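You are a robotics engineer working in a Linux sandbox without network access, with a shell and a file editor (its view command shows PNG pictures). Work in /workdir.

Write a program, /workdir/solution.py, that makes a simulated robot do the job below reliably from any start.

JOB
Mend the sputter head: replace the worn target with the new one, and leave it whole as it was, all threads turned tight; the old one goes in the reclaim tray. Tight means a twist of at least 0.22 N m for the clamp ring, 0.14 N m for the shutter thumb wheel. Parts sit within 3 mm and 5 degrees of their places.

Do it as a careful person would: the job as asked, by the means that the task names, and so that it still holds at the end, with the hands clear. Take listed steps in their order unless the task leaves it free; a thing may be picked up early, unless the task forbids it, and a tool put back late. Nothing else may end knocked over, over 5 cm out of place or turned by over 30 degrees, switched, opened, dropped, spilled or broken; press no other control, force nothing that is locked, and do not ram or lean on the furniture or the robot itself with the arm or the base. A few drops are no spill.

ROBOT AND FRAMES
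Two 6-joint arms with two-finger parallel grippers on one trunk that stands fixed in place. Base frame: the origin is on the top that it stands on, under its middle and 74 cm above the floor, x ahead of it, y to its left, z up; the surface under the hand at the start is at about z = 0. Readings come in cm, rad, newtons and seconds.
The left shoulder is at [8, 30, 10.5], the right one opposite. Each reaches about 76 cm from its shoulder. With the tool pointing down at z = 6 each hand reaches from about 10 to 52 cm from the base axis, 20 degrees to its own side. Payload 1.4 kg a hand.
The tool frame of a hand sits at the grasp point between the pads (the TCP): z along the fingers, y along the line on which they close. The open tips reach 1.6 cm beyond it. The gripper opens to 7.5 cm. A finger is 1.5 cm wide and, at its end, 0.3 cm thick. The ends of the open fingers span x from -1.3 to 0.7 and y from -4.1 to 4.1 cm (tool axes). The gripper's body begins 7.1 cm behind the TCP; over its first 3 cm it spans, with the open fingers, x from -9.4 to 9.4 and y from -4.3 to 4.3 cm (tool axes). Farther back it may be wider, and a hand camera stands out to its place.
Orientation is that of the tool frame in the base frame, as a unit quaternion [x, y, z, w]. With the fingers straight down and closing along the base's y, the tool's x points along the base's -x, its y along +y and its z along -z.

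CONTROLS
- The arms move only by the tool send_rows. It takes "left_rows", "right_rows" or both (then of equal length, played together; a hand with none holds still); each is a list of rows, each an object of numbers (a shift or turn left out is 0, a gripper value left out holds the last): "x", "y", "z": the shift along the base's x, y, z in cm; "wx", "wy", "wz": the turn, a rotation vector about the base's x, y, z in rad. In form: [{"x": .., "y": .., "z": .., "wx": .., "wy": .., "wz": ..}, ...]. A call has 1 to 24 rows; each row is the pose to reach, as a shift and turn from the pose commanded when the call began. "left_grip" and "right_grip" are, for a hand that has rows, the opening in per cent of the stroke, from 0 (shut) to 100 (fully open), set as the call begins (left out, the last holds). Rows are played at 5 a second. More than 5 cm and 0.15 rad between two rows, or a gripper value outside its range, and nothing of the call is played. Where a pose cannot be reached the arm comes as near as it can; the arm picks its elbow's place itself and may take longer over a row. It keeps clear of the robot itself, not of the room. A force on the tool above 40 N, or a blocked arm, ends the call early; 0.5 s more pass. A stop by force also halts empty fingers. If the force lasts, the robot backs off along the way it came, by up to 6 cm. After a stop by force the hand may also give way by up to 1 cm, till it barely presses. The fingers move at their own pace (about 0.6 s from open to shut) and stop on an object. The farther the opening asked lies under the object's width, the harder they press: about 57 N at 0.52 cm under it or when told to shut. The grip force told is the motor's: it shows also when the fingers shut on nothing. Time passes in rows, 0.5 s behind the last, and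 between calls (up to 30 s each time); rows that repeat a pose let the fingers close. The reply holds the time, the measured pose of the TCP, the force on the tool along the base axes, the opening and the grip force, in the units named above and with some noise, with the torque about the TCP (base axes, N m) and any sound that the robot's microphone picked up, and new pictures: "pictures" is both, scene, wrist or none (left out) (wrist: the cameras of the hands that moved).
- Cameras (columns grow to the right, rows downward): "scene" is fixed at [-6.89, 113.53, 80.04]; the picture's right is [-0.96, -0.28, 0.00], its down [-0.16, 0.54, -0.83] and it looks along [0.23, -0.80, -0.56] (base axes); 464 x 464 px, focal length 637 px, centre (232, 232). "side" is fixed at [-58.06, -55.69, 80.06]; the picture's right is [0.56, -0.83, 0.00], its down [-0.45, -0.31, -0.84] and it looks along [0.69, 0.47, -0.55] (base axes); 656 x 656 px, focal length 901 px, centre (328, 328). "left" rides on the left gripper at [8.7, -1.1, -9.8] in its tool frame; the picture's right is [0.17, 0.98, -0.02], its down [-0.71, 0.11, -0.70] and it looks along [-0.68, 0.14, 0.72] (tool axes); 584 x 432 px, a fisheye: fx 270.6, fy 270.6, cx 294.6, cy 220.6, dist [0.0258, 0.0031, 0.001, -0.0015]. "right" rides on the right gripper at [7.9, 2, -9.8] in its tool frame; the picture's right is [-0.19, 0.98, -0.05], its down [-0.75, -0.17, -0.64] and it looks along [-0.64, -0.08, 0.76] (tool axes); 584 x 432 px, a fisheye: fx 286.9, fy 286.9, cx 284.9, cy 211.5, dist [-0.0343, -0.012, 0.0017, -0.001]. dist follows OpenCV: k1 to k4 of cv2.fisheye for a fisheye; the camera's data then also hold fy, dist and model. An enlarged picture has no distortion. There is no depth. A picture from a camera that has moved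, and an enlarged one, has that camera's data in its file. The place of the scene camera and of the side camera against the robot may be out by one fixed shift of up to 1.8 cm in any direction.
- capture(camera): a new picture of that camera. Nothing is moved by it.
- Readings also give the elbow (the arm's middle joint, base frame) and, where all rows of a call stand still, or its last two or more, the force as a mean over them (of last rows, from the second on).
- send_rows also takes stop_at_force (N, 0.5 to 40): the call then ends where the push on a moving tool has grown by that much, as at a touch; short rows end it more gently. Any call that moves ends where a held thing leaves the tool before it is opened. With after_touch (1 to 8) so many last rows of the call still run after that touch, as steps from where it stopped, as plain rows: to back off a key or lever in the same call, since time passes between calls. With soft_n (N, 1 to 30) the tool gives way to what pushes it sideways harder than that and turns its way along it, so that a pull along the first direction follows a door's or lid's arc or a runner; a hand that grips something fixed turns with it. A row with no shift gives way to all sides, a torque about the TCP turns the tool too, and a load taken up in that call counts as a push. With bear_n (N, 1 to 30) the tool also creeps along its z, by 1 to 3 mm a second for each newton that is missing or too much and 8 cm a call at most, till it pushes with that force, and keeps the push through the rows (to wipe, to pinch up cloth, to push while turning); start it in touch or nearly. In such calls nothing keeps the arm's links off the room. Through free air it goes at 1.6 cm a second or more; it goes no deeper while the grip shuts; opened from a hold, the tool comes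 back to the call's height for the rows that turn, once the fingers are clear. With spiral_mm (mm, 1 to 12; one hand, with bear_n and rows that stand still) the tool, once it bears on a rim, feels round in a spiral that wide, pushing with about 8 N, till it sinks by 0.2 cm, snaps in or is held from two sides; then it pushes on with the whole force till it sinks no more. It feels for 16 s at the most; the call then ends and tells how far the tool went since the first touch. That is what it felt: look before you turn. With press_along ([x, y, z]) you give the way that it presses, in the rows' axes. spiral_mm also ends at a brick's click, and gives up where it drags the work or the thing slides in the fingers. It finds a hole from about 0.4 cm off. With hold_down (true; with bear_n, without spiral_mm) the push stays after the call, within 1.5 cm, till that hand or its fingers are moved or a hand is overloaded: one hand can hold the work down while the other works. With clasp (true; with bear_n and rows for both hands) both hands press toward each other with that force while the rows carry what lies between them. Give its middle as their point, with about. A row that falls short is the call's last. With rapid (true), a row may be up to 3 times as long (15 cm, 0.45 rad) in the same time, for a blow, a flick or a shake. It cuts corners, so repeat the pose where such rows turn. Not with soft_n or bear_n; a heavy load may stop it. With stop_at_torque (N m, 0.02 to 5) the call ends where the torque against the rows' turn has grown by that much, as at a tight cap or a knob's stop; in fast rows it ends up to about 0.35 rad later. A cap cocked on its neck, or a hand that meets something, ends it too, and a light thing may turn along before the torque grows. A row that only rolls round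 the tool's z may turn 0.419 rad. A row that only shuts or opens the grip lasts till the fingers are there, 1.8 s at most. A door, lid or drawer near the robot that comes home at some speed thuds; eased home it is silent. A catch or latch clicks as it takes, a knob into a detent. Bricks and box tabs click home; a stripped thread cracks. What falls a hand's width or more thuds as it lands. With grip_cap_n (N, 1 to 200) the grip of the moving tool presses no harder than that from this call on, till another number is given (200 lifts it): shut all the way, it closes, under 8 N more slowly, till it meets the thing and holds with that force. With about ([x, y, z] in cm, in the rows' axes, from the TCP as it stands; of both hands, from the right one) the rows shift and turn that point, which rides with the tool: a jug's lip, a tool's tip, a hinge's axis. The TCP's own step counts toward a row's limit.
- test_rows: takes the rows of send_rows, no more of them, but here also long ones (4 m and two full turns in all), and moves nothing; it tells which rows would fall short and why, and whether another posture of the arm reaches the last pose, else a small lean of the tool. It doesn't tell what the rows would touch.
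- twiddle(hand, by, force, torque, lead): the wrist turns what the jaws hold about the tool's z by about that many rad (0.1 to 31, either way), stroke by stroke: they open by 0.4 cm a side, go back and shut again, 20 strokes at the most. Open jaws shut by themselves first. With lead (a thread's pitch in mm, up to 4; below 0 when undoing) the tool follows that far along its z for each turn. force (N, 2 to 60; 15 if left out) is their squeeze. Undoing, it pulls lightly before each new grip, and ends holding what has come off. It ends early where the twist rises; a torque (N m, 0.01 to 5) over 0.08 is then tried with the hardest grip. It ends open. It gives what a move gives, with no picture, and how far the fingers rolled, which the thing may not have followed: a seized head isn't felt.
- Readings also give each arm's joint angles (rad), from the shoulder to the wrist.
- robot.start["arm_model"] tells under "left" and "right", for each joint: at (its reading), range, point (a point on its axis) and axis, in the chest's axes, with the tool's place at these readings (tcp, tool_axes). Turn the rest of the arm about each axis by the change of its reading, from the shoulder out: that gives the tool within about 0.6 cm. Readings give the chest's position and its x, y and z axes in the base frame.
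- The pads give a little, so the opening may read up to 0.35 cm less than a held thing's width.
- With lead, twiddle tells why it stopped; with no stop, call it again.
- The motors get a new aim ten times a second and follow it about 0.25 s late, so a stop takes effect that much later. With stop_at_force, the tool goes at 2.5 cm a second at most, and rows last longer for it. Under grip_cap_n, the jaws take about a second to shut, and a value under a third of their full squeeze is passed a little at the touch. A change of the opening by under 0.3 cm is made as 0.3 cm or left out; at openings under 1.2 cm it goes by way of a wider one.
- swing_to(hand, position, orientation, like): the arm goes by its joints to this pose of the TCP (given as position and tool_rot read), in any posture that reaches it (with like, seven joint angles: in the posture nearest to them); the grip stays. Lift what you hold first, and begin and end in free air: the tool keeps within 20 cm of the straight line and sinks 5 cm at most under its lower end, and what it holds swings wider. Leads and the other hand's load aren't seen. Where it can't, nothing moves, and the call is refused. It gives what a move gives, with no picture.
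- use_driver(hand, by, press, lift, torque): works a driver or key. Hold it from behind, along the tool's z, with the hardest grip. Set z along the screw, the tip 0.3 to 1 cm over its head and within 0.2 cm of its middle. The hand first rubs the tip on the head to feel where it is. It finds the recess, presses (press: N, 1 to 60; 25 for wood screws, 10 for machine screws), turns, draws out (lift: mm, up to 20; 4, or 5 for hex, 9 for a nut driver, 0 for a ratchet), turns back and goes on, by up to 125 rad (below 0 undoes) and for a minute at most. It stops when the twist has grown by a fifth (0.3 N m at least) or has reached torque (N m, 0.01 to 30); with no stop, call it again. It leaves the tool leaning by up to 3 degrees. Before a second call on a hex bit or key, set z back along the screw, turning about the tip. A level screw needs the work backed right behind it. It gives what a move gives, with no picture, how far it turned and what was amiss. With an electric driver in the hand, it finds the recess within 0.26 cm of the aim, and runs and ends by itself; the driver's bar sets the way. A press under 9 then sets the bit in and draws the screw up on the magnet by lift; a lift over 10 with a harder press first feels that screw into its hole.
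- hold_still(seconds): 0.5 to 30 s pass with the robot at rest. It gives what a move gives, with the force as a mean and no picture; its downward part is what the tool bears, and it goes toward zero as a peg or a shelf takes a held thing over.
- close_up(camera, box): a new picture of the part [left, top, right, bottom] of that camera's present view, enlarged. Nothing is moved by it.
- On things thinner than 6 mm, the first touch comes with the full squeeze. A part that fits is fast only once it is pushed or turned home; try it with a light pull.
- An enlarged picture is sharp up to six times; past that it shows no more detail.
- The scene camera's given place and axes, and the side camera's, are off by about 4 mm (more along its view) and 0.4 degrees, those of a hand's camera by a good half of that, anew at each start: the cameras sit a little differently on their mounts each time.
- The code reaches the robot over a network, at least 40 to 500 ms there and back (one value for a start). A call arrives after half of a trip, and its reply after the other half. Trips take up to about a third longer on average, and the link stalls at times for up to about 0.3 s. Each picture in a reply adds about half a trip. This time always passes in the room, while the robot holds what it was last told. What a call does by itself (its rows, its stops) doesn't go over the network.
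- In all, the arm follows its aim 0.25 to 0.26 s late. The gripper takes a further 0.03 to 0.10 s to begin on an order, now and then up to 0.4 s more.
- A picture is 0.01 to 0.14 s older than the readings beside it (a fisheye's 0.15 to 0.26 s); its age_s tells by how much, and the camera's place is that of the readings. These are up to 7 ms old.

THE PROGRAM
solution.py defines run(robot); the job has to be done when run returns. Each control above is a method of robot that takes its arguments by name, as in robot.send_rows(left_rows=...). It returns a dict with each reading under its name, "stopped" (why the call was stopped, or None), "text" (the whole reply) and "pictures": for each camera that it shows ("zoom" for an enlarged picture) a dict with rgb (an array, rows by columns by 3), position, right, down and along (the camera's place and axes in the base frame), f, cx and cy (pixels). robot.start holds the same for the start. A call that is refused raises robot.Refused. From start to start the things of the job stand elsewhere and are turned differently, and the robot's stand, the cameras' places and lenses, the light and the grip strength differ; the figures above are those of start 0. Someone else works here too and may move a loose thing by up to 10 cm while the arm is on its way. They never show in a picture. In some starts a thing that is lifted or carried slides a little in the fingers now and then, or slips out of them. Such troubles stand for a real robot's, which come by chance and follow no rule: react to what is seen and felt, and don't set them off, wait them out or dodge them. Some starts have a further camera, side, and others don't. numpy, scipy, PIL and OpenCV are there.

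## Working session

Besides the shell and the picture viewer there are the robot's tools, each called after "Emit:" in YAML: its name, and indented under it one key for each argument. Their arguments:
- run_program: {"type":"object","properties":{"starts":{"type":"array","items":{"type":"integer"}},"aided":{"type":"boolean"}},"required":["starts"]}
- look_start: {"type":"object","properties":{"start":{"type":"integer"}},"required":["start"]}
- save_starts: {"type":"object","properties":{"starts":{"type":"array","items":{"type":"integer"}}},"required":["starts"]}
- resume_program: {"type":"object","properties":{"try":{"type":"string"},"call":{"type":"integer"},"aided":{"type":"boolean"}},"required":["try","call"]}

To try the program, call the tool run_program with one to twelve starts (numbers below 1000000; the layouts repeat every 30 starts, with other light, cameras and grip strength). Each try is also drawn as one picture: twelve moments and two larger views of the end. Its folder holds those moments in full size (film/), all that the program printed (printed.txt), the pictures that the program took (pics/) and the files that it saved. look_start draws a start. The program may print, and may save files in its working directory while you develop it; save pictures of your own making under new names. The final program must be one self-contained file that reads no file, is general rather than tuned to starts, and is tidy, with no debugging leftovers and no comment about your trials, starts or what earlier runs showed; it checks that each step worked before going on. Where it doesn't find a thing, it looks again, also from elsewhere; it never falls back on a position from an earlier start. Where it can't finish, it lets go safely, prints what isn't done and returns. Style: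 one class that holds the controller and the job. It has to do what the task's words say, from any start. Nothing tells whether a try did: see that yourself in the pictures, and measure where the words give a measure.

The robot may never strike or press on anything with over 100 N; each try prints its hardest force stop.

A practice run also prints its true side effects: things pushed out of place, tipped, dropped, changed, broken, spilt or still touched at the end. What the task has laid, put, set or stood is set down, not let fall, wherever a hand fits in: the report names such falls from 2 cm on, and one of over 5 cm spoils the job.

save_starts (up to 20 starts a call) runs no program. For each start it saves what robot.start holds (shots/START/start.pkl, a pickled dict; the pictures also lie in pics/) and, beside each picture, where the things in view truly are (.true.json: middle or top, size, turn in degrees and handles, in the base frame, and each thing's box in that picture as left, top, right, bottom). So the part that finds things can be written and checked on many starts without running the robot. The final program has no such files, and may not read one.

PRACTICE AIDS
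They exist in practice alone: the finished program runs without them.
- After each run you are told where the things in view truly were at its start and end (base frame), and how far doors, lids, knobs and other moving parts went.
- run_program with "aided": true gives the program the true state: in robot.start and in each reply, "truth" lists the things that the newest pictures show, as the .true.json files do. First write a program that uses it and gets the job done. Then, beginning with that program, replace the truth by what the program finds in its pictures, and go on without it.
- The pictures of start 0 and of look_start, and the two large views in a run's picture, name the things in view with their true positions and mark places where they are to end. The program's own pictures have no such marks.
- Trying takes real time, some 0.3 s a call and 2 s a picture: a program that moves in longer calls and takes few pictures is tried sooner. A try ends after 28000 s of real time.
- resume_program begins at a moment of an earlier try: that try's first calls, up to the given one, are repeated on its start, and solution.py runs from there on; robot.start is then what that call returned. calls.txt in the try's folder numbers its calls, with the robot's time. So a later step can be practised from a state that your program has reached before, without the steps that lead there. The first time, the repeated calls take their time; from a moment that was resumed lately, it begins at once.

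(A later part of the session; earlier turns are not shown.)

```bash
cd /workdir && cat src/60_steps.py
```

```text
    # ---------------------------------------------------------------- handling parts

    def switch_to(self, hand):
        """Send the other hand to rest."""
        if self.hand not in (None, hand):
            self.travel(self.hand, self.rest_pose(self.hand))
        self.hand = hand
        return hand

    def use(self, hand):
        """Switch to a hand, and let it learn its errors if it hasn't yet."""
        arm = self.arms[self.switch_to(hand)]
        if arm.looks < 3:
            for roll, back in LOOKOUTS:
                self.look_from(hand, self.state, roll, back)
                self.look_at_head(hand)
                self.views.append(self.picture(hand))
            self.chart()
        self.require(arm.looks >= 2, f"the {hand} camera can't make out the head")
        return hand

    def choose_hand(self, place, merit):
        """Use the hand with the best merit; the nearer one and the one at work come first."""
        return self.use(max(HANDS, key=lambda hand: min(merit(hand), 0.7) + 0.1 * (hand == self.hand)
                            - 0.01 * max(25, norm(place[:2, 3] - SHOULDER[hand][:2]))))

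    def place_of(self, name):
        return self.seat(name) if name in self.mounted else self.lying[name]

    def height_of(self, name):
        return max(solid.high for solid in PARTS[name].shape) * self.size

    def way_out(self, name, pose):
        """How far a part at this pose has to rise to come clear of its seat."""
        off = (pose - self.seat(name))[:3, 3]
        return max(0, PARTS[name].clear * self.size - off[2]) if norm(off[:2]) < 1 else 0

    def hover_height(self, name, pose):
        """How far above its grip the fingertips are clear of a part, and of the stud."""
        top = max(self.height_of(name), self.way_out(name, pose))
        return top - PARTS[name].tips * self.size + 1.2

    def inspect(self, hand, name):
        """Look at a part from near by to learn just where it is."""
        if name in self.mounted:
            self.watch_head(hand)
        else:
            slant = 0.1 if tilt(self.lying[name]) > 0.1 else 0.03
            doubt = [0.5, 0.5, 0.25, slant, slant, 0.08]
            pose = self.look_at_part(hand, name, levelled(self.lying[name]), doubt, 1.8)
            self.require(pose is not None, f"the {name} isn't where it was")
            self.lying[name] = pose

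    def feel_top(self, hand, name, hold):
        """Touch a part's top with the fingertips, to learn how far they are from the camera."""
        part = PARTS[name]
        touch = self.place_of(name) @ raised(inv(hold), self.height_of(name) - part.tips * self.size)
        self.play(hand, [self.aimed(hand)] * 2, 0.62 * part.width * self.size)
        self.settle(hand, raised(touch, 0.8), 0.15)
        self.move(hand, raised(self.aimed(hand), -1.6), 0.3)
        top = apply(inv(self.camera(hand)) @ touch, (0, 0, TIP))

        def misfit(state):
            tip = apply(self.tool(hand, state), (0.2, 0, TIP))
            return (tip - apply(self.camera(hand, state), top))[2:]

        if abs(misfit(self.state)[0]) < 0.75:
            self.learn(hand, misfit, np.eye(1) * 0.04 ** 2)
        self.arms[hand].felt = True
        self.move(hand, raised(touch, 1.2))
        self.set_fingers(hand, self.opening(name))

    def reach_for(self, hand, name, grip):
        """Put the open fingers round a part."""
        before = self.place_of(name)
        hold, hover = inv(grip) @ before, self.hover_height(name, before)
        self.travel(hand, before @ raised(inv(hold), hover + 0.3), self.opening(name))
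        self.inspect(hand, name)
        self.require(norm(between(before, self.place_of(name))[:3]) < 2.5, f"the {name} has moved")
        if not self.arms[hand].felt:
            self.feel_top(hand, name, hold)
            self.inspect(hand, name)
        self.settle(hand, self.place_of(name) @ raised(inv(hold), hover - 0.7), 0.2)
        self.settle(hand, self.place_of(name) @ inv(hold), 0.08, 3)

    def grips(self, hand, name):
        """Whether the shut fingers are as far apart as this part is wide."""
        return -0.5 < self.arms[hand].gap - PARTS[name].width * self.size < 0.2

    def grasp(self, hand, name, force):
        self.set_fingers(hand, 0, force)
        self.require(self.grips(hand, name), f"the fingers missed the {name}")

    def lift(self, hand, name, pose):
        """Raise the part, which the fingers have at this pose, clear of where it was."""
        arm = self.arms[hand]
        arm.held, arm.hold = name, inv(self.tool(hand)) @ pose
        self.lying.pop(name, None)
        self.mounted = [other for other in self.mounted if other != name]
        self.move(hand, raised(self.tool(hand), self.way_out(name, pose) + 1.6), 0.4)
        self.look_at_load(hand)
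        self.require(not self.way_out(name, self.load(hand)), f"the {name} is stuck")

    def pick(self, name, goal):
        """Take a part off the head or the table with a hand that can bring it to goal."""
        source = self.place_of(name)
        hand = self.choose_hand(source, lambda hand: self.plan_grip(hand, name, source, goal)[1])
        grip, merit = self.plan_grip(hand, name, self.place_of(name), goal)
        self.require(merit > -0.1, f"the {name} is out of reach")
        self.reach_for(hand, name, grip)
        pushed_on = name == "shield" and name in self.mounted
        self.grasp(hand, name, 200 if pushed_on else CARRY_GRIP)
        hold = inv(self.tool(hand)) @ self.place_of(name)
        if pushed_on:
            self.strain(hand, 1, "pop")
        self.lift(hand, name, self.tool(hand) @ hold)
        return hand

    def strain(self, hand, way, sound):
        """Pull (way 1) or push (-1) harder and harder. Tells whether a push fit gave this sound."""
        start = self.tool(hand)
        for lead in np.arange(0.4, 5, 0.4):
            self.play(hand, [raised(start, way * lead)], grip_cap_n=200)
            if sound in self.reply["text"]:
                return True
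            if -way * self.reply[hand + "_wrist_force"][2] > 30 or (self.tool(hand) - start)[2, 3] > 1:
                break
        return False

    def let_go(self, hand):
        """Open the fingers where they are and draw them up."""
        arm = self.arms[hand]
        name, pose, arm.held = arm.held, self.load(hand), None
        self.lying[name] = frame(pose[:3, 3], (0, 0, heading(pose)))
        self.withdraw(hand, name)

    def withdraw(self, hand, name):
        self.play(hand, [self.tool(hand)] * 3, self.opening(name))
        self.move(hand, raised(self.tool(hand), self.hover_height(name, self.place_of(name))), 0.7)

    def set_down(self, hand, place):
        """Stand the held part at a place."""
        arm = self.arms[hand]
        self.travel(hand, raised(place @ inv(arm.hold), 1.5))
        self.look_at_load(hand)
        self.settle(hand, raised(place @ inv(arm.hold), -0.35), tries=1)
        self.let_go(hand)

    def insert(self, hand):
        """Lower the held part onto its seat, or onto the start of its thread."""
        arm = self.arms[hand]
        name = arm.held
        clear = PARTS[name].clear * self.size
        home = 0.18 + THREAD_DEPTH * (name in THREADS)
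        turn = inv(self.seat(name)) @ self.plan_turn(hand, self.seat(name), clear + 0.5)

        def above(level):
            return raised(self.seat(name) @ turn @ inv(arm.hold), level)

        def height():
            return (self.load(hand) - self.seat(name))[2, 3]

        self.travel(hand, above(clear + 1.5))
        for _ in range(3):
            self.look_at_load(hand)
            self.settle(hand, above(clear + 0.7), 0.15)
            self.watch_head(hand)
            self.settle(hand, above(clear + 0.4), tries=1)
            self.settle(hand, above(clear + 0.2), 0.04)
            self.move(hand, raised(self.aimed(hand), -min(0.9, clear + 0.55)), 0.25)
            for _ in range(5):
                before = height()
                if home < before < clear - 0.3:
                    self.settle(hand, above(max(before - 2.0, -0.3)), tries=1)
                if height() < home:
                    return
                if height() > before - 0.5:
                    self.wiggle(hand, above(height() - 0.5))
                    if height() < home + 0.17:
                        return
                    if height() > before - 0.15:
                        break
            self.move(hand, above(clear + 1.5), 0.5)
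        raise RuntimeError(f"the {name} doesn't go onto its seat")

    def wiggle(self, hand, pose):
        """Circle round a pose, wider and wider, so that a part on a rim finds its way in."""
        angles = np.arange(1, 23) * 0.8
        steps = [0.025 * a * np.array([np.cos(a), np.sin(a), 0, 0, 0, 0.2 * np.sin(0.6 * a)])
                 for a in angles]
        self.play(hand, [nudged(pose, step) for step in steps] + [pose])

    def note(self, name, pose):
        """Keep where a part was seen: on its seat, or anywhere else."""
        off = inv(self.seat(name)) @ pose
        self.lying.pop(name, None)
        self.mounted = [other for other in self.mounted if other != name]
        if (norm(off[:2, 3]) < 0.25 and abs(off[2, 3]) < 0.25 + THREAD_DEPTH * (name in THREADS)
                and tilt(off) < 0.07 and (name != "shutter" or abs(heading(off)) < 0.08)):
            self.mounted.append(name)
        else:
            self.lying[name] = levelled(pose)

    def check_seat(self, hand, name):
        """Look whether a part sits in its place. Gives how high above it it is."""
        self.look_at_head(hand)
        pose = self.look_at_part(hand, name, self.seat(name), [0.1, 0.1, 0.3, 0.05, 0.05, 0.05])
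        self.require(pose is not None, f"the {name} isn't on the head")
        self.note(name, pose)
        self.require(name in self.mounted, f"the {name} sits askew")
        return (pose - self.seat(name))[2, 3]

    # ---------------------------------------------------------------- threads

    def hand_for_thread(self, name):
        def merit(hand):
            plan = self.plan_strokes(hand, name)
            return (plan.high - plan.low) / 4

        hand = self.choose_hand(self.seat(name), merit)
        self.require(merit(hand) > 0.1, f"there is no room to turn the {name}")
        return hand, self.plan_strokes(hand, name)

    def round_part(self, name, lean, yaw, rise):
        """The tool pose that grips a threaded part which is so high above its seat."""
        return self.grip_pose(name, raised(frame(self.seat(name)[:3, 3]), rise), yaw, lean)

    def stroke(self, name, lean, start, end, rise, pace):
        yaws = np.linspace(start, end, int(np.ceil(abs(end - start) / pace)) + 1)
        return [self.round_part(name, lean, yaw, rise) for yaw in yaws]

    def swing_back(self, hand, name, poses):
        """Open the fingers and go round the part for a new grip."""
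        self.play(hand, [self.tool(hand)] * 3 + poses[1:], self.opening(name), rapid=True)
        self.watch_head(hand)

    def unscrew(self, name):
        """Turn a threaded part until it comes free, and lift it off."""
        hand, plan = self.hand_for_thread(name)
        span = plan.high - plan.low
        self.reach_for(hand, name, self.round_part(name, plan.lean, plan.low, 0))
        for turns in np.arange(0, 2 * THREADS[name].turns + 2, span / (2 * np.pi)):
            rise = min(PITCH * turns, THREAD_DEPTH)
            self.settle(hand, self.round_part(name, plan.lean, plan.low, rise), 0.15, 1)
            self.grasp(hand, name, CARRY_GRIP if turns else 200)
            level = self.tool(hand)[2, 3]
            loose = plan.low + (0 if turns else 0.35)
            if not turns:
                yaw = self.state[3]
                self.play(hand, self.stroke(name, plan.lean, plan.low, loose, rise, 0.06))
                self.watch_head(hand)
                self.require(self.state[3] - yaw < 0.15, f"the head turns with the {name}")
            self.play(hand, self.stroke(name, plan.lean, loose, plan.high, rise + 0.15, 0.3), rapid=True)
            if turns + span / (2 * np.pi) > THREADS[name].turns - 0.1:
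                self.move(hand, raised(self.aimed(hand), 1.55), 0.6)
                risen = self.tool(hand)[2, 3] - level
                if risen > 0.75 and self.reply[hand + "_wrist_force"][2] > -11:
                    self.lift(hand, name, raised(self.seat(name), rise + risen))
                    return hand
            self.swing_back(hand, name, self.stroke(name, plan.lean, plan.high, plan.low, rise, 0.3))
        raise RuntimeError(f"the {name} doesn't come off")

    def tighten(self, name):
        """Run a threaded part down, trying before each stroke whether it bears and turns tight."""
        hand, plan = self.hand_for_thread(name)
        thread, turns = THREADS[name], 0.0

        def yaw():
            return plan.high - 2 + wrapped(heading(self.tool(hand)) - plan.high + 2)

        self.reach_for(hand, name, self.round_part(name, plan.lean, plan.high, 0.25))
        for _ in range(4 + int(4 * np.pi * thread.turns / (plan.high - plan.low))):
            rise = max(0.25 - PITCH * turns, 0)
            self.settle(hand, self.round_part(name, plan.lean, plan.high, rise), 0.15, 1)
            self.grasp(hand, name, 200)
            if self.twist(hand, name):
                self.withdraw(hand, name)
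                self.require(self.check_seat(hand, name) < 0.25, f"the {name} jams on its thread")
                return
            self.play(hand, self.stroke(name, plan.lean, yaw(), plan.low, rise - 0.3, 0.2),
                      grip_cap_n=thread.grip, stop_at_torque=0.22, rapid=True)
            turns += (plan.high - yaw()) / (2 * np.pi)
            self.swing_back(hand, name, self.stroke(name, plan.lean, yaw(), plan.high, rise, 0.3))
        raise RuntimeError(f"the {name} doesn't come tight")

    def twist(self, hand, name):
        """Turn the gripped part on in small steps while it resists. Tells whether it is tight."""
        start, torques = self.aimed(hand), [0, 0]
        for angle in np.arange(0.05, 0.66, 0.04):
            self.play(hand, [swung(start, self.seat(name)[:3, 3], (0, 0, -angle))])
            torques.append(self.reply[hand + "_ft_torque"][2])
            if np.mean(torques[-3:]) > THREADS[name].tight:
                return True
            if angle > 0.15 and max(torques[-2:]) < 0.17:
                break
        return False
```

```bash
cd /workdir && cat src/70_find.py src/80_job.py dev/wrap.py dev/sol_dev.py dev/build.sh dev/ed.py
```

```text
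    # ---------------------------------------------------------------- the table

    def from_above(self, view, image, height):
        """An image of this view laid out on the map, as if all it shows were at this height."""
        pixels = self.project(view, MAP + (0, 0, self.state[2] + height))
        return self.sample(np.float32(image), pixels) * self.inside(view, pixels)

    @staticmethod
    def bare(view):
        """Where a view shows the bare table, which is plain and bluer than the grey things."""
        light = np.log(cv2.GaussianBlur(view.image, (0, 0), 1) + 10)
        bright = light.max(2) > 4.5
        plain = cv2.morphologyEx(light, cv2.MORPH_GRADIENT, np.ones((3, 3))).max(2) < 0.06
        blue = cv2.GaussianBlur(light[..., 2] - light[..., 0], (0, 0), 2)
        grey = np.median(blue[~bright & (light.max(2) > 3.6)])
        least = np.clip(np.percentile(blue[bright & plain], 90) - 0.07, grey - 0.03, grey + 0.04)
        bluish = (blue > np.where(view.image[..., 2] > 250, 0.01, least)) & (blue < least + 0.3)
        return cv2.medianBlur(np.uint8(bright & plain & bluish), 3)

    def chart(self):
        """Map how far round each place the table is bare, and where wide things stand."""
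        unknown, rooms = np.ones(MAP.shape[:2], bool), []
        for view in self.views:
            view.pose = self.camera(view.hand, read=view.read)
            eye = view.pose[:3, 3]
            error = (0.005 if self.arms[view.hand].looks else 0.03) * norm(MAP - eye, axis=2) ** 2
            bare = self.from_above(view, self.bare(view), 0) > 0.8
            room = depth_in(bare) - error / eye[2]
            bare &= widened(room > 2.4, 6) > 0
            unknown &= ~bare
            rooms.append(room * bare)
        self.free = np.float32(np.max(rooms, 0))
        self.chart_bulk(unknown)

    def chart_bulk(self, unknown):
        """Take what is wide and unknown to rise away from the head, as the leaflet does."""
        known = [(self.state, 9), (self.tray[:3, 3], 7), *[(base, 13) for base in SHOULDER.values()]]
        for place, radius in known:
            unknown = unknown & (norm(MAP[..., :2] - place[:2], axis=2) > radius)
        wide = unknown & (widened(depth_in(unknown) > 8, 11) > 0)
        away = norm(MAP - self.state[:3], axis=2)
        self.bulk = depth_in(widened(wide, 2))
        self.skyline = np.float32(np.minimum(1.8 * (away + 1 - away[wide].min(initial=50)), 28))

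    @staticmethod
    def tint(view, colour):
        weights, least = TINTS[colour]
        return np.clip((np.log(view.image + 10) @ weights - least) / 0.15, 0, 1)

    def spots(self, views, colour, height, radius):
        """Where the views show a patch of this colour and size over the table, likeliest first."""
        votes = np.zeros(MAP.shape[:2])
        for view in views:
            patch = self.from_above(view, self.tint(view, colour), height)
            match = smeared(patch, 0.6 * radius) - 3.5 * smeared(patch, 3 * radius)
            table = smeared(self.from_above(view, self.bare(view), height), 2 * radius)
            votes += smeared(widened(match.clip(0) * (table - 0.1).clip(0, 0.3), 1.3), 1)
        found = []
        while len(found) < 4 and votes.max() > 0.005:
            found.append(MAP.reshape(-1, 3)[votes.argmax()])
            votes[norm(MAP - found[-1], axis=2) < 2 * radius + 3] = 0
        return [spot + (0, 0, self.state[2]) for spot in found]

    # ---------------------------------------------------------------- finding things

    def scan(self, view, shape, around, slant):
        """The best fit of a shape that stands somewhere near a place, slanting about so much."""
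        main = max((solid for solid in shape if solid.kind == "tube"), key=lambda ring: ring.radius)
        rings = [solid for solid in shape if (solid.x, solid.y) == (main.x, 0)]
        middle, above = np.array([main.x, 0, 0]), np.array([main.x, 0, 1e3])
        points, ways = self.outline(rings, above)
        some = np.flatnonzero(~self.hidden(shape, points, above, -0.012))
        some = some[::len(some) // 90 + 1]
        places = around + np.mgrid[-14:14:0.25, -14:14:0.25, :1].reshape(3, -1).T
        world = places[:, None] + (points[some] - middle) * self.size
        pixels = self.project(view, world)
        dx, dy = np.moveaxis(self.project(view, world + 0.01 * ways[some]) - pixels, 2, 0)
        wanted = np.dstack([dy * dy - dx * dx, -2 * dx * dy]) / (dx * dx + dy * dy + 1e-12)[..., None]
        merit = (self.sample(self.edge_field(view, 2), pixels) * wanted).sum(2)
        merit = (merit * self.inside(view, pixels)).mean(1)
        merit *= self.in_sight(view, [], np.eye(4), 1, places + (0, 0, main.high))
        merit *= self.on_map(self.bulk, places) < 6
        fits = []
        for _ in range(8 if rings == shape else 3):
            place = places[merit.argmax()]
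            merit[norm(places - place, axis=1) < 1.5] = -1
            for yaw in [0] if rings == shape else np.linspace(0, 2 * np.pi, 12, endpoint=False):
                guess = frame(place, (0, 0, yaw)) @ frame(-middle * self.size)
                spread = np.diag([0.4, 0.4, 0, slant, slant, 0.17])
                spread[:3, 2] = 0.035 * (view.pose[:3, 3] - place)
                spread[:3, 5] = np.cross((0, 0, 0.17), guess[:3, 3] - place)
                fits.append(self.fit(view, shape, guess, spread @ spread.T))
            if max(map(self.credit, fits)) > SURE:
                break
        return max(fits, key=self.credit)

    @staticmethod
    def credit(fit):
        """A fit's score, lessened where few edges bear it out."""
        return fit.score * min(1, fit.count / 60)

    def nearer_hand(self, place):
        return min(HANDS, key=lambda hand: norm(place[:2] - SHOULDER[hand][:2]))

    def look_from(self, hand, place, roll, back):
        """Bring the hand above all things, so far short of a place, its camera turned by roll."""
        out, points = place[:2] - SHOULDER[hand][:2], self.hand_points(hand, OPEN)
        height = self.state[2] + POST_TOP * self.size + 3.5 + back / 2
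        for distance in np.arange(np.clip(norm(out) - back, 18, 40), 17, -2):
            pose = self.high_pose(hand, np.arctan2(out[1], out[0]), distance, roll, height)
            if self.inroad(apply(pose, points)) < 0.5:
                break
        self.travel(hand, pose, None if self.arms[hand].held else OPEN)

    def look_round(self, hand):
        """Take pictures of the table round the arm's base, and leave the hand at rest."""
        side = np.sign(SHOULDER[hand][1])
        for pose in (self.high_pose(hand, 0, 19, -1.2 * side), self.high_pose(hand, 0, 19, 1.2 * side),
                     self.rest_pose(hand)):
            self.travel(hand, pose, OPEN)
            self.views.append(self.picture(hand))

    def sightings(self, colour, height, radius):
        """Where the pictures so far and new ones of the fixed cameras show such a patch."""
        cameras = self.robot.start["pictures"]
        views = [self.view_of(picture) for picture in cameras.values()] + self.views
        views += [self.picture(camera) for camera in cameras if camera not in HANDS]
        return self.spots(views, colour, height, radius)

    def find_head(self, hand, place):
        """Look for the head round a place, from one side after another. Tells if it is there."""
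        for roll, back in LOOKOUTS:
            self.look_from(hand, place, roll, back + 3)
            fit = self.scan(self.picture(hand), self.head_shape(), place, 0.04)
            if self.credit(fit) > LIKELY:
                self.state[[0, 1, 3]] = *fit.pose[:2, 3], heading(fit.pose)
                self.doubt[[0, 1, 3], [0, 1, 3]] += 2, 2, 0.01
                if self.look_at_head(hand):
                    return True
        return False

    def find_part(self, hand, name, place):
        """Look for a part on its seat and round a place. Tells if it is there."""
        shape, fits = PARTS[name].shape, []
        for roll, back in LOOKOUTS:
            self.look_from(hand, place, roll, back)
            view = self.picture(hand)
            view.covers += self.parts_about(but=name) + [(BODY, self.head(), self.size)]
            fits.append(self.scan(view, shape, np.r_[place[:2], self.state[2] + 0.5], 0.12))
            seated = self.fit(view, shape, self.seat(name), [0.15, 0.15, 0.6, 0.07, 0.07, 0.15])
            if (seated.pose - self.seat(name))[2, 3] > -0.35 and norm(place[:2] - self.state[:2]) < 12:
                fits.append(seated)
            best = max(fits, key=self.credit)
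            if self.credit(best) > SURE:
                closer = self.look_at_part(hand, name, best.pose, [0.3, 0.3, 0.4, 0.08, 0.08, 0.05])
                best.pose = best.pose if closer is None else closer
                break
        if self.credit(best) > LIKELY:
            self.note(name, best.pose)
        return self.credit(best) > LIKELY

    def find_tray(self, hand, place):
        """Look for the tray round a place. Tells if it is there."""
        for roll, back in LOOKOUTS:
            self.look_from(hand, place, roll, back)
            view = self.picture(hand)
            red = self.from_above(view, self.tint(view, "red"), 1.7) > 0.5
            depth = depth_in(red) * (norm(MAP - place, axis=2) < 16)
            if depth.max() > 2.5:
                body = red & (widened(depth > max(2.4, depth.max() - 1), depth.max() + 1.5) > 0)
                place = MAP[body].mean(0) + (0, 0, self.state[2] + TRAY_FLOOR)
                if depth.max() > 4.1:
                    self.tray = frame(place)
                    return True
        return False

    def survey(self):
        """Find the head, the new target, the tray and the free parts of the table."""
        for hand in HANDS:
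            self.move(hand, raised(self.tool(hand), 6), 2)
            self.look_round(hand)
        self.chart()
        self.require(any(self.find_head(self.switch_to(self.nearer_hand(spot)), spot)
                         for spot in self.sightings("blue", 8.8, 2.6)), "the head can't be found")
        self.use(self.nearer_hand(self.state))
        trays = self.sightings("red", 1.5, 5.5)
        self.require(trays, "the reclaim tray can't be found")
        self.tray = frame(trays[0] + (0, 0, TRAY_FLOOR))
        self.chart()
        self.require(any(self.find_part(self.use(self.nearer_hand(spot)), "new target", spot)
                         for spot in self.sightings("gold", 1.7, 1.6)),
                     "the new target can't be found")

    # ---------------------------------------------------------------- the job

    def take_off(self, name):
        """Take a part off the head and stand it on the table."""
        place = self.place_of(name)
        if norm(place[:2, 3] - self.state[:2]) < 10 * self.size:
            screwed = name in THREADS and name in self.mounted
            hand = self.unscrew(name) if screwed else self.pick(name, place)
            self.set_down(hand, self.plan_parking(hand))

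    def in_tray(self, name):
        off = (self.place_of(name) - self.tray)[:3, 3]
        return norm(off[:2]) < 4.5 and off[2] < 1.2

    def watch_tray(self, hand):
        self.require(self.find_tray(hand, self.tray[:3, 3]), "the reclaim tray isn't where it was")

    def discard(self, name):
        """Lay a part in the reclaim tray."""
        if not self.in_tray(name):
            hand = self.pick(name, self.tray)
            self.watch_tray(hand)
            self.set_down(hand, self.plan_turn(hand, self.tray, 3))
            self.inspect(hand, name)
        self.watch_tray(self.hand)
        self.require(self.in_tray(name), f"the {name} isn't in the tray")

    def put_on(self, name):
        """Put a part in its place on the head."""
        if name not in self.mounted:
            hand = self.pick(name, self.seat(name))
            self.insert(hand)
            if name == "shield":
                self.strain(hand, -1, "snap")
                self.move(hand, self.tool(hand))
            self.let_go(hand)
            self.check_seat(hand, name)
        if name in THREADS:
            self.tighten(name)

    def free_hand(self, name):
        """After a setback: stop pressing, put down what is still held, and get clear."""
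        hand, arm = self.hand, self.arms[self.hand]
        held, arm.held = arm.held, None
        self.play(hand, [self.tool(hand)] * 4)
        if held and self.grips(hand, held):
            arm.held = held
            self.set_down(hand, self.plan_parking(hand))
        elif held:
            self.lying[held] = self.load(hand)
        if name in self.mounted or name in self.lying:
            self.withdraw(hand, name)

    def recover(self, name):
        """After a setback: see where the head and the part are now."""
        self.free_hand(name)
        hand = self.hand
        self.look_from(hand, self.state, *LOOKOUTS[0])
        self.require(self.look_at_head(hand) or self.find_head(hand, self.state[:3].copy()),
                     "the head can't be found")
        places = [self.place_of(name)] + [self.high_pose(hand, bearing, 30) for bearing in (-1, 0, 1)]
        self.require(any(self.find_part(hand, name, place[:3, 3]) for place in places),
                     f"the {name} can't be found")

    def persist(self, step, name):
        """Do a step, beginning it anew after each setback."""
        for attempt in range(ATTEMPTS):
            try:
                if attempt:
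                    self.recover(name)
                return step(name)
            except RuntimeError as trouble:
                print(f"Setback: {trouble}.")
        raise RuntimeError(f"no luck with the {name}")

    def steps(self):
        covers = ["thumb wheel", "friction collar", "shutter", "shield", "clamp ring"]
        return ([(self.take_off, name) for name in covers] + [(self.discard, "worn target")]
                + [(self.put_on, name) for name in ["new target"] + covers[::-1]])
"""Development wrapper: logging, overlays, checkpoints."""
import sys,pickle,os,time,traceback
import numpy as np,cv2
from job import *
np.set_printoptions(precision=2,suppress=True,linewidth=220)
def overlay(j,view,shape,pose,size,z=1):
    im=cv2.resize(np.clip(view.image[...,::-1],0,255).astype(np.uint8),None,fx=z,fy=z,interpolation=cv2.INTER_CUBIC)
    P,D=j.edges(view,shape,pose,size)
    if len(P):
        uv,n,_=j.across(view,pose,P,D);d,w=j.nearest_edges(view,uv,n,1.2)
        for p,a in zip(uv,w): cv2.circle(im,tuple(np.round(((p+0.5)*z-0.5)*16).astype(int)),14,(0,255,0) if a>0.3 else (0,0,255),-1,cv2.LINE_AA,4)
    return im
class Proxy:
    def __init__(s,robot): s.r=robot;s.start=robot.start;s.Refused=robot.Refused;s.n=0;s.truth={};s.t=0;s.f=open('calls.log','w');s.take(robot.start)
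    def take(s,r):
        s.now={t['name']:t for t in r.get('truth',[])};s.truth.update(s.now)
    def __getattr__(s,name):
        def f(**kw):
            r=getattr(s.r,name)(**kw);s.n+=1;s.take(r);s.t=r.get('t',s.t)
            h=next((h for h in HANDS if h+'_rows' in kw),None)
            o={k:(len(v) if k.endswith('rows') else (round(v,2) if isinstance(v,float) else v)) for k,v in kw.items()}
            line=f"#{s.n} t={s.t} {name} {o}"
            if h:
                extra=[l for l in r['text'].split('\n') if not l.startswith(('left_','right_','chest','t:','left joints allow','right joints allow'))]
                line+=f" p={r[h+'_position']} F={r[h+'_wrist_force']} T={r[h+'_ft_torque']} gap={r[h+'_finger_gap']}/{r[h+'_grasp_force']} q6={r[h+'_joint angles'][6]} {extra or ''}"
            s.f.write(line+'\n');s.f.flush()
            return r
        return f
class Dev(SputterHeadJob):
    def __init__(s,robot,resume=None):
        p=Proxy(robot)
        if resume:
            d=pickle.load(open('/workdir/runs/'+resume,'rb'));p.start=d.pop('_start');p.n=d.pop('_n');s.__dict__.update(d);s.robot=p
            for v in s.views: v.image=np.float32(cv2.imdecode(v.image,1))
        else: super().__init__(p)
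        os.makedirs('fits',exist_ok=True)
    def log(s,*a):
        a=[round(float(x),3) if isinstance(x,(float,np.floating)) else x for x in a]
        with open('log.txt','a') as f: print(f'#{s.robot.n} t={s.robot.t}',*a,file=f)
    def checkpoint(s,tag=''):
        d={k:v for k,v in s.__dict__.items() if k!='robot'};d['views']=[Record(**{**vars(v),'fields':{},'image':cv2.imencode('.jpg',np.uint8(v.image+.5),[1,97])[1]}) for v in s.views];d['_start']=s.robot.start;d['_n']=s.robot.n
        pickle.dump(d,open(f'ck{s.robot.n}.pkl','wb'));s.log('CHECKPOINT',tag)
    def fit(s,view,shape,guess,doubt,size=None):
        f=super().fit(view,shape,guess,doubt,size);size=size or s.size
        if getattr(s,'quiet',0): return f
        name=next((n for n,p in PARTS.items() if p.shape is shape),'head' if len(shape)>6 else 'other').split()[-1]
        d=between(guess,f.pose);s.log('  fit',name,f.score,'d',d[:3],np.degrees(d[3:]).round(1))
        base=f'fits/{s.robot.n:04d}_{name}'
        if os.path.exists(base+'.jpg'):
            if f.score<s.best_score: return f
        s.best_score=f.score
        cv2.imwrite(base+'.jpg',overlay(s,view,shape,f.pose,size))
        v={**vars(view),'fields':{},'image':cv2.imencode('.jpg',np.clip(view.image[...,::-1]+.5,0,255).astype(np.uint8),[1,97,cv2.IMWRITE_JPEG_SAMPLING_FACTOR,cv2.IMWRITE_JPEG_SAMPLING_FACTOR_444])[1]}
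        pickle.dump(dict(view=v,name=name,mounted=list(s.mounted),guess=guess,doubt=doubt,size=size,pose=f.pose,score=f.score,truth=s.robot.now,head=s.head(),tools={h:s.tool(h) for h in HANDS},gaps={h:s.arms[h].gap for h in HANDS}),open(base+'.pkl','wb'))
        return f
    def settle(s,hand,pose,within=0.05,tries=5):
        n=s.robot.n;super().settle(hand,pose,within,tries);e=between(pose,s.tool(hand));a=s.arms[hand]
        s.log('  settle',s.robot.n-n,e[:3],np.degrees(e[3:]).round(1),*(['load-seat',(s.load(hand)-s.seat(a.held))[:3,3],s.true(a.held)] if a.held else []))
    def wiggle(s,hand,pose):
        super().wiggle(hand,pose);a=s.arms[hand];s.log('  WIGGLE',(s.load(hand)-s.seat(a.held))[:3,3],s.true(a.held))
    def true(s,key):
        key={'shutter':'shutter$'}.get(key,key)
        t=next((t for n,t in s.robot.now.items() if key in n+'$'),None)
        return t and (t['centre'],t.get('yaw'),t.get('tilt'),t.get('foot_top_z'))
    def cheat(s):
        f=s.robot.truth['head flange'];s.state[:5]=f['centre'][:2]+[f['foot_top_z'][0],np.radians(f['yaw']),(f['size'][0]+f['size'][2])/27.5]
def _traced(name):
    def f(s,*a,**k):
        r=getattr(SputterHeadJob,name)(s,*a,**k)
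        s.log(name,*[x for x in a if isinstance(x,str)],'->',r if isinstance(r,(bool,np.bool_,str,Record)) else (round(float(r[1]),2) if isinstance(r,tuple) else ''),*[s.true(x) for x in a if isinstance(x,str) and x in PARTS])
        return r
    setattr(Dev,name,f)
for _n in ('pick','insert','set_down','feel_top','use','plan_grip','plan_strokes','unscrew','tighten','find_head','find_part','find_tray'):
    if hasattr(SputterHeadJob,_n): _traced(_n)
def load_fit(path):
    d=pickle.load(open(path,'rb'));v=Record(**d['view']);v.image=cv2.imdecode(v.image,1)[...,::-1].astype(np.float32).copy();d['view']=v;return Record(**d)
def drive(j,first=0,last=99,survey=True):
    try:
        if survey: j.survey();j.log('state',j.state[:5],j.true('flange'),'tray',j.tray[:3,3],'new',j.lying['new target'][:3,3],np.degrees(tilt(j.lying['new target'])))
        for i,(step,name) in list(enumerate(j.steps()))[first:last]:
            j.checkpoint(f'step {i} {step.__name__} {name} flange {j.true("flange")}')
            j.persist(step,name)
        j.travel(j.hand,j.rest_pose(j.hand));print('DONE',j.robot.t)
    except RuntimeError as e: print('FAILED',e,j.robot.n);j.log('FAILED',e)
    except Exception: print(traceback.format_exc()[-1200:])
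def _recover(s,name):
    s.log('RECOVER',name,getattr(s,'last_trouble',''));s.checkpoint('recover '+name);print('at',s.robot.n);SputterHeadJob.recover(s,name)
def _require(s,c,t):
    if not c: s.last_trouble=t;raise RuntimeError(t)
def _twist(s,hand,name):
    n=s.robot.n;a=s.true(name);r=SputterHeadJob.twist(s,hand,name);s.log('twist',name,r,s.robot.n-n,'steps',a,s.true(name),s.true('flange'),s.true('shutter'));return r
def _swing(s,hand,name,poses):
    s.log('  stroke',name,s.reply['stopped'] and 'STOP',s.reply[hand+'_ft_torque'],s.true(name),s.true('flange'));SputterHeadJob.swing_back(s,hand,name,poses)
def _seat(s,hand,name):
    r=SputterHeadJob.check_seat(s,hand,name);s.log('check_seat',name,r,s.true(name),s.true('flange'));return r
Dev.recover=_recover;Dev.require=_require;Dev.twist=_twist;Dev.swing_back=_swing;Dev.check_seat=_seat
def _strain(s,hand,way,sound):
    n=s.robot.n;r=SputterHeadJob.strain(s,hand,way,sound);s.log('strain',sound,r,s.robot.n-n,'steps',s.true('shield'),s.true('flange'));return r
Dev.strain=_strain

def _chart(s):
    SputterHeadJob.chart(s)
    im=np.dstack([s.skyline.clip(0)*9*(s.bulk>0),np.clip(s.free,0,8)*25+50*(s.free>0),s.bulk.clip(0,8)*30]).astype(np.uint8)
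    for n,t in s.robot.truth.items():
        if 'size' in t and 'centre' in t:
            P=apply(frame(t['centre'],(0,0,np.radians(t['yaw']))),np.array([[1,1,0],[1,-1,0],[-1,-1,0],[-1,1,0]])*t['size']/2)
            cv2.polylines(im,[np.round((P-MAP[0,0])/MAP_CELL)[:,1::-1].astype(np.int32)],True,(255,255,255))
    cv2.imwrite('map.png',im[::-1,::-1])
Dev.chart=_chart
def _scan(s,view,shape,around,slant):
    s.quiet=True;f=SputterHeadJob.scan(s,view,shape,around,slant);s.quiet=False
    s.log('  scan',f.score,f.count,f.pose[:3,3],np.degrees(tilt(f.pose)));s.fit(view,shape,f.pose,[.001]*6);return f
Dev.scan=_scan
import sys; sys.path.insert(0,'/workdir/dev')
from wrap import *
def run(robot): drive(Dev(robot))
#!/bin/bash
cd /workdir && cat src/[0-9]*.py > dev/job.py
def edit(path,*pairs):
    p='/workdir/src/'+path if not path.startswith('/') else path
    s=open(p).read()
    for a,b in zip(pairs[::2],pairs[1::2]):
        assert s.count(a)==1,(s.count(a),a)
        s=s.replace(a,b)
    open(p,'w').write(s)
def method(path,name,text):
    """replace a whole method"""
    import re
    p='/workdir/src/'+path;s=open(p).read()
    m=re.search(r'(    @\w+\n)?    def '+name+r'\(.*?(?=\n    def |\n    @|\n    # ---|\Z)',s,re.S)
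    s=s[:m.start()]+text.strip('\n')+'\n'+s[m.end():] if text else s[:m.start()]+s[m.end()+1:]
    if not s.endswith('\n\n'): s=s.rstrip('\n')+'\n\n'
    open(p,'w').write(s)
```

```bash
cd /workdir && ls runs | tail -12 && for s in 21 29 43; do echo == $s; head -30 runs/021_start$s/log.txt | cut -c1-220; ls runs/021_start$s/fits | head -12; done; cat dev/data.py
```

```text
019_start26
019_start29
019_start3
020_start0
020_start2
020_start3
021_start14
021_start21
021_start26
021_start29
021_start37
021_start43
== 21
#18 t=31.4   scan 0.357 750 [30.76 15.2   1.61] 2.006
#18 t=31.4   fit head 0.357 d [-0. -0.  0.] [0. 0. 0.]
#20 t=51.1   scan 0.331 718 [25.17  2.93  1.28] 0.533
#20 t=51.1   fit head 0.33 d [0. 0. 0.] [0. 0. 0.]
#22 t=72.8   scan 0.284 604 [24.85 17.83  2.16] 6.835
#22 t=72.8   fit head 0.282 d [-0. -0.  0.] [-0. -0. -0.]
#22 t=72.8 find_head left -> False
#25 t=95.6   scan 0.288 752 [30.13 32.82  0.4 ] 1.896
#25 t=95.6   fit head 0.287 d [-0. -0. -0.] [ 0. -0. -0.]
#27 t=116.1   scan 0.288 743 [34.46 31.77 -0.72] 8.12
#27 t=116.1   fit head 0.286 d [-0.  0. -0.] [-0. -0.  0.]
#29 t=138.7   scan 0.268 623 [21.92 20.07  0.21] 2.088
#29 t=138.7   fit head 0.265 d [ 0.  0. -0.] [-0. -0.  0.]
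#29 t=138.7 find_head left -> False
#31 t=158.7   scan 0.315 802 [24.22  4.61  0.83] 0.819
#31 t=158.7   fit head 0.315 d [-0. -0. -0.] [ 0. -0.  0.]
#33 t=179.1   scan 0.285 582 [31.79 30.26 -0.62] 2.264
#33 t=179.1   fit head 0.283 d [-0. -0. -0.] [ 0. -0.  0.]
#35 t=200.8   scan 0.359 755 [28.99 15.15  0.83] 0.106
#35 t=200.8   fit head 0.358 d [-0.  0.  0.] [-0. -0.  0.]
#35 t=200.8 find_head left -> False
#37 t=220.9   scan 0.398 546 [36.85 -3.96  0.91] 4.918
#37 t=220.9   fit head 0.397 d [ 0. -0.  0.] [ 0. -0. -0.]
#39 t=240.4   scan 0.345 663 [25.27  2.93  1.18] 0.492
#39 t=240.4   fit head 0.344 d [0. 0. 0.] [-0.  0.  0.]
#41 t=262.0   scan 0.286 388 [24.77 18.8   2.29] 3.628
#41 t=262.0   fit head 0.286 d [0. 0. 0.] [-0.  0.  0.]
#41 t=262.0 find_head left -> False
#41 t=262.0 FAILED the head can't be found
0018_head.jpg
0018_head.pkl
0020_head.jpg
0020_head.pkl
0022_head.jpg
0022_head.pkl
0025_head.jpg
0025_head.pkl
0027_head.jpg
0027_head.pkl
0029_head.jpg
0029_head.pkl
== 29
#18 t=37.6   scan 0.287 516 [34.22 19.77 -0.68] 1.193
#18 t=37.6   fit head 0.287 d [ 0. -0.  0.] [-0.  0.  0.]
#20 t=58.8   scan 0.306 715 [19.74 12.33 -0.06] 5.233
#20 t=58.8   fit head 0.305 d [0. 0. 0.] [-0. -0. -0.]
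#22 t=81.6   scan 0.318 618 [19.28  1.61  1.45] 5.793
#22 t=81.6   fit head 0.322 d [ 0.  0. -0.] [-0.  0.  0.]
#22 t=81.6 find_head left -> False
#24 t=102.9   scan 0.265 787 [33.11 -7.17  0.06] 2.776
#24 t=102.9   fit head 0.264 d [-0.  0. -0.] [ 0. -0. -0.]
#26 t=123.9   scan 0.323 794 [36.49 16.45 -3.16] 2.411
#26 t=123.9   fit head 0.326 d [ 0. -0. -0.] [0. 0. 0.]
#28 t=146.7   scan 0.206 631 [21.43 -4.74 -0.5 ] 2.216
#28 t=146.7   fit head 0.207 d [ 0.  0. -0.] [-0.  0.  0.]
#28 t=146.7 find_head left -> False
#32 t=174.8   scan 0.258 734 [39.11 -4.54  1.  ] 3.589
#32 t=174.8   fit head 0.26 d [-0.  0.  0.] [-0. -0.  0.]
#34 t=195.8   scan 0.213 625 [ 21.42 -18.85   0.02] 5.779
#34 t=195.8   fit head 0.212 d [-0. -0. -0.] [ 0. -0. -0.]
#36 t=218.7   scan 0.258 748 [39.9  -2.04 -2.15] 3.688
#36 t=218.7   fit head 0.257 d [-0.  0. -0.] [ 0.  0. -0.]
#36 t=218.7 find_head right -> False
#39 t=241.9   scan 0.256 770 [36.44 19.92 -1.61] 2.349
#39 t=241.9   fit head 0.257 d [-0.  0. -0.] [-0. -0. -0.]
#41 t=262.5   scan 0.279 751 [35.91 18.45  1.45] 2.032
#41 t=262.5   fit head 0.28 d [-0.  0.  0.] [-0. -0.  0.]
#43 t=285.6   scan 0.26 813 [36.66 22.    0.14] 0.857
#43 t=285.6   fit head 0.261 d [0. 0. 0.] [-0.  0. -0.]
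#43 t=285.6 find_head left -> False
#43 t=285.6 FAILED the head can't be found
0018_head.jpg
0018_head.pkl
0020_head.jpg
0020_head.pkl
0022_head.jpg
0022_head.pkl
0024_head.jpg
0024_head.pkl
0026_head.jpg
0026_head.pkl
0028_head.jpg
0028_head.pkl
== 43
#18 t=31.5   scan 0.422 678 [13.17  0.75 -2.49] 8.268
#18 t=31.5   fit head 0.424 d [0. 0. 0.] [-0.  0.  0.]
#19 t=31.5   fit head 0.362 d [ 0.97  0.46 -1.63] [-2.9  0.2 -7.5]
#19 t=31.5   fit head 0.359 d [ 0.98  0.48 -1.63] [-2.9  0.1 -7.5]
#19 t=31.5 find_head right -> True
#22 t=58.9   fit head 0.355 d [ 0.63 -6.48  1.32] [-5.5 -1.2 -3.2]
#22 t=58.9   fit head 0.291 d [ 0.54 -5.93  1.24] [-2.1 -0.3  8.3]
#25 t=63.5   fit head 0.264 d [-0.52 -0.65 -0.13] [-0.1 -0.3  0.6]
#25 t=63.5   fit head 0.268 d [-0.52 -0.65 -0.14] [-0.  -0.3 -3.7]
#28 t=70.0   fit head 0.356 d [ 0.36 -0.38 -0.11] [-0.5  0.7  0.3]
#28 t=70.0   fit head 0.381 d [ 0.36 -0.39 -0.11] [ -0.6   0.6 -10.5]
#29 t=70.0 use left -> left
#35 t=77.4   fit head 0.289 d [-0.61 -0.01  0.1 ] [0.3 0.1 0.1]
#35 t=77.4   fit head 0.593 d [-0.61 -0.01  0.12] [  0.2   0.2 -33. ]
#38 t=81.9   fit head 0.557 d [-0.49 -0.66  0.03] [-0.3 -0.3 -0.4]
#41 t=88.0   fit head 0.627 d [-0.16  0.13  0.05] [0.2 0.  0.1]
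#42 t=88.0 use left -> left
#45 t=96.1   scan 0.824 84 [19.91 33.82  0.82] 9.635
#45 t=96.1   fit target 0.826 d [-0. -0. -0.] [ 0. -0.  0.]
#45 t=96.1   fit target 0.0 d [0. 0. 0.] [0. 0. 0.]
#46 t=96.1   fit target 0.595 d [-0.03  0.07  0.18] [ 3.9 -0.9  0.2]
#46 t=96.1 find_part left new target -> True ([21.6, 32.5, 1.3], 92.0, 0, [0.7, 1.9])
#46 t=96.1 state [14.53  0.71  0.82 -2.86  0.94] ([14.8, 0.5, 5.9], -166.0, 0, [0.0, 11.9]) tray [ 22.   -18.8    1.29] new [19.88 33.89  1.  ] 12.791
#46 t=96.1 CHECKPOINT step 0 take_off thumb wheel flange ([14.8, 0.5, 5.9], -166.0, 0, [0.0, 11.9])
#46 t=96.1 plan_strokes left thumb wheel -> namespace(lean=0.2, low=np.float64(0.9469968785695568), high=np.float64(2.326996878569558)) ([9.1, -0.9, 11.2], -166.0, 0, [10.5, 11.8])
#46 t=96.1 plan_strokes right thumb wheel -> namespace(lean=0.2, low=np.float64(-2.512987819268623), high=np.float64(-1.1329878192686218)) ([9.1, -0.9, 11.2], -166.0, 0, [10.5, 11.8])
#46 t=96.1 use left -> left
#46 t=96.1 plan_strokes left thumb wheel -> namespace(lean=0.2, low=np.float64(0.9469968785695568), high=np.float64(2.326996878569558)) ([9.1, -0.9, 11.2], -166.0, 0, [10.5, 11.8])
#46 t=96.1 plan_strokes left thumb wheel -> namespace(lean=0.2, low=np.float64(0.9469968785695568), high=np.float64(2.326996878569558)) ([9.1, -0.9, 11.2], -166.0, 0, [10.5, 11.8])
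#49 t=104.3   fit head 0.57 d [-0.27 -0.24  0.11] [-0.2  0.1 -0. ]
0018_head.jpg
0018_head.pkl
0019_head.jpg
0019_head.pkl
0022_head.jpg
0022_head.pkl
0025_head.jpg
0025_head.pkl
0028_head.jpg
0028_head.pkl
0035_head.jpg
0035_head.pkl
import pickle,sys,json,glob,numpy as np,cv2
sys.path.insert(0,'/workdir/dev')
from job import *
np.set_printoptions(precision=2,suppress=True,linewidth=200)
class R: pass
def shot(i,cls=SputterHeadJob):
    r=R();r.start=pickle.load(open(f'/workdir/shots/{i}/start.pkl','rb'));j=cls(r);T={}
    for c in r.start['pictures']:
        d=json.load(open(f'/workdir/shots/{i}/pics/000_{c}.true.json'))
        for t in (d if isinstance(d,list) else d.get('things',d)): T[t['name']]=t
    return j,T
def survey(f,cls=SputterHeadJob):
    d=pickle.load(open(f,'rb'));j=cls.__new__(cls)
    ck=sorted(glob.glob(f.replace('survey.pkl','ck*.pkl')),key=lambda s:int(s.split('ck')[-1][:-4]))[0]
    j.__dict__.update(pickle.load(open(ck,'rb')));j.robot=R();j.robot.start=j._start
    V=[]
    for r in d['rec']:
        v=Record(**r['view']);v.image=v.image.astype(np.float32);v.cam=r['cam'];v.arm=r['arm'];V.append(v)
    return j,V,d['truth']
```

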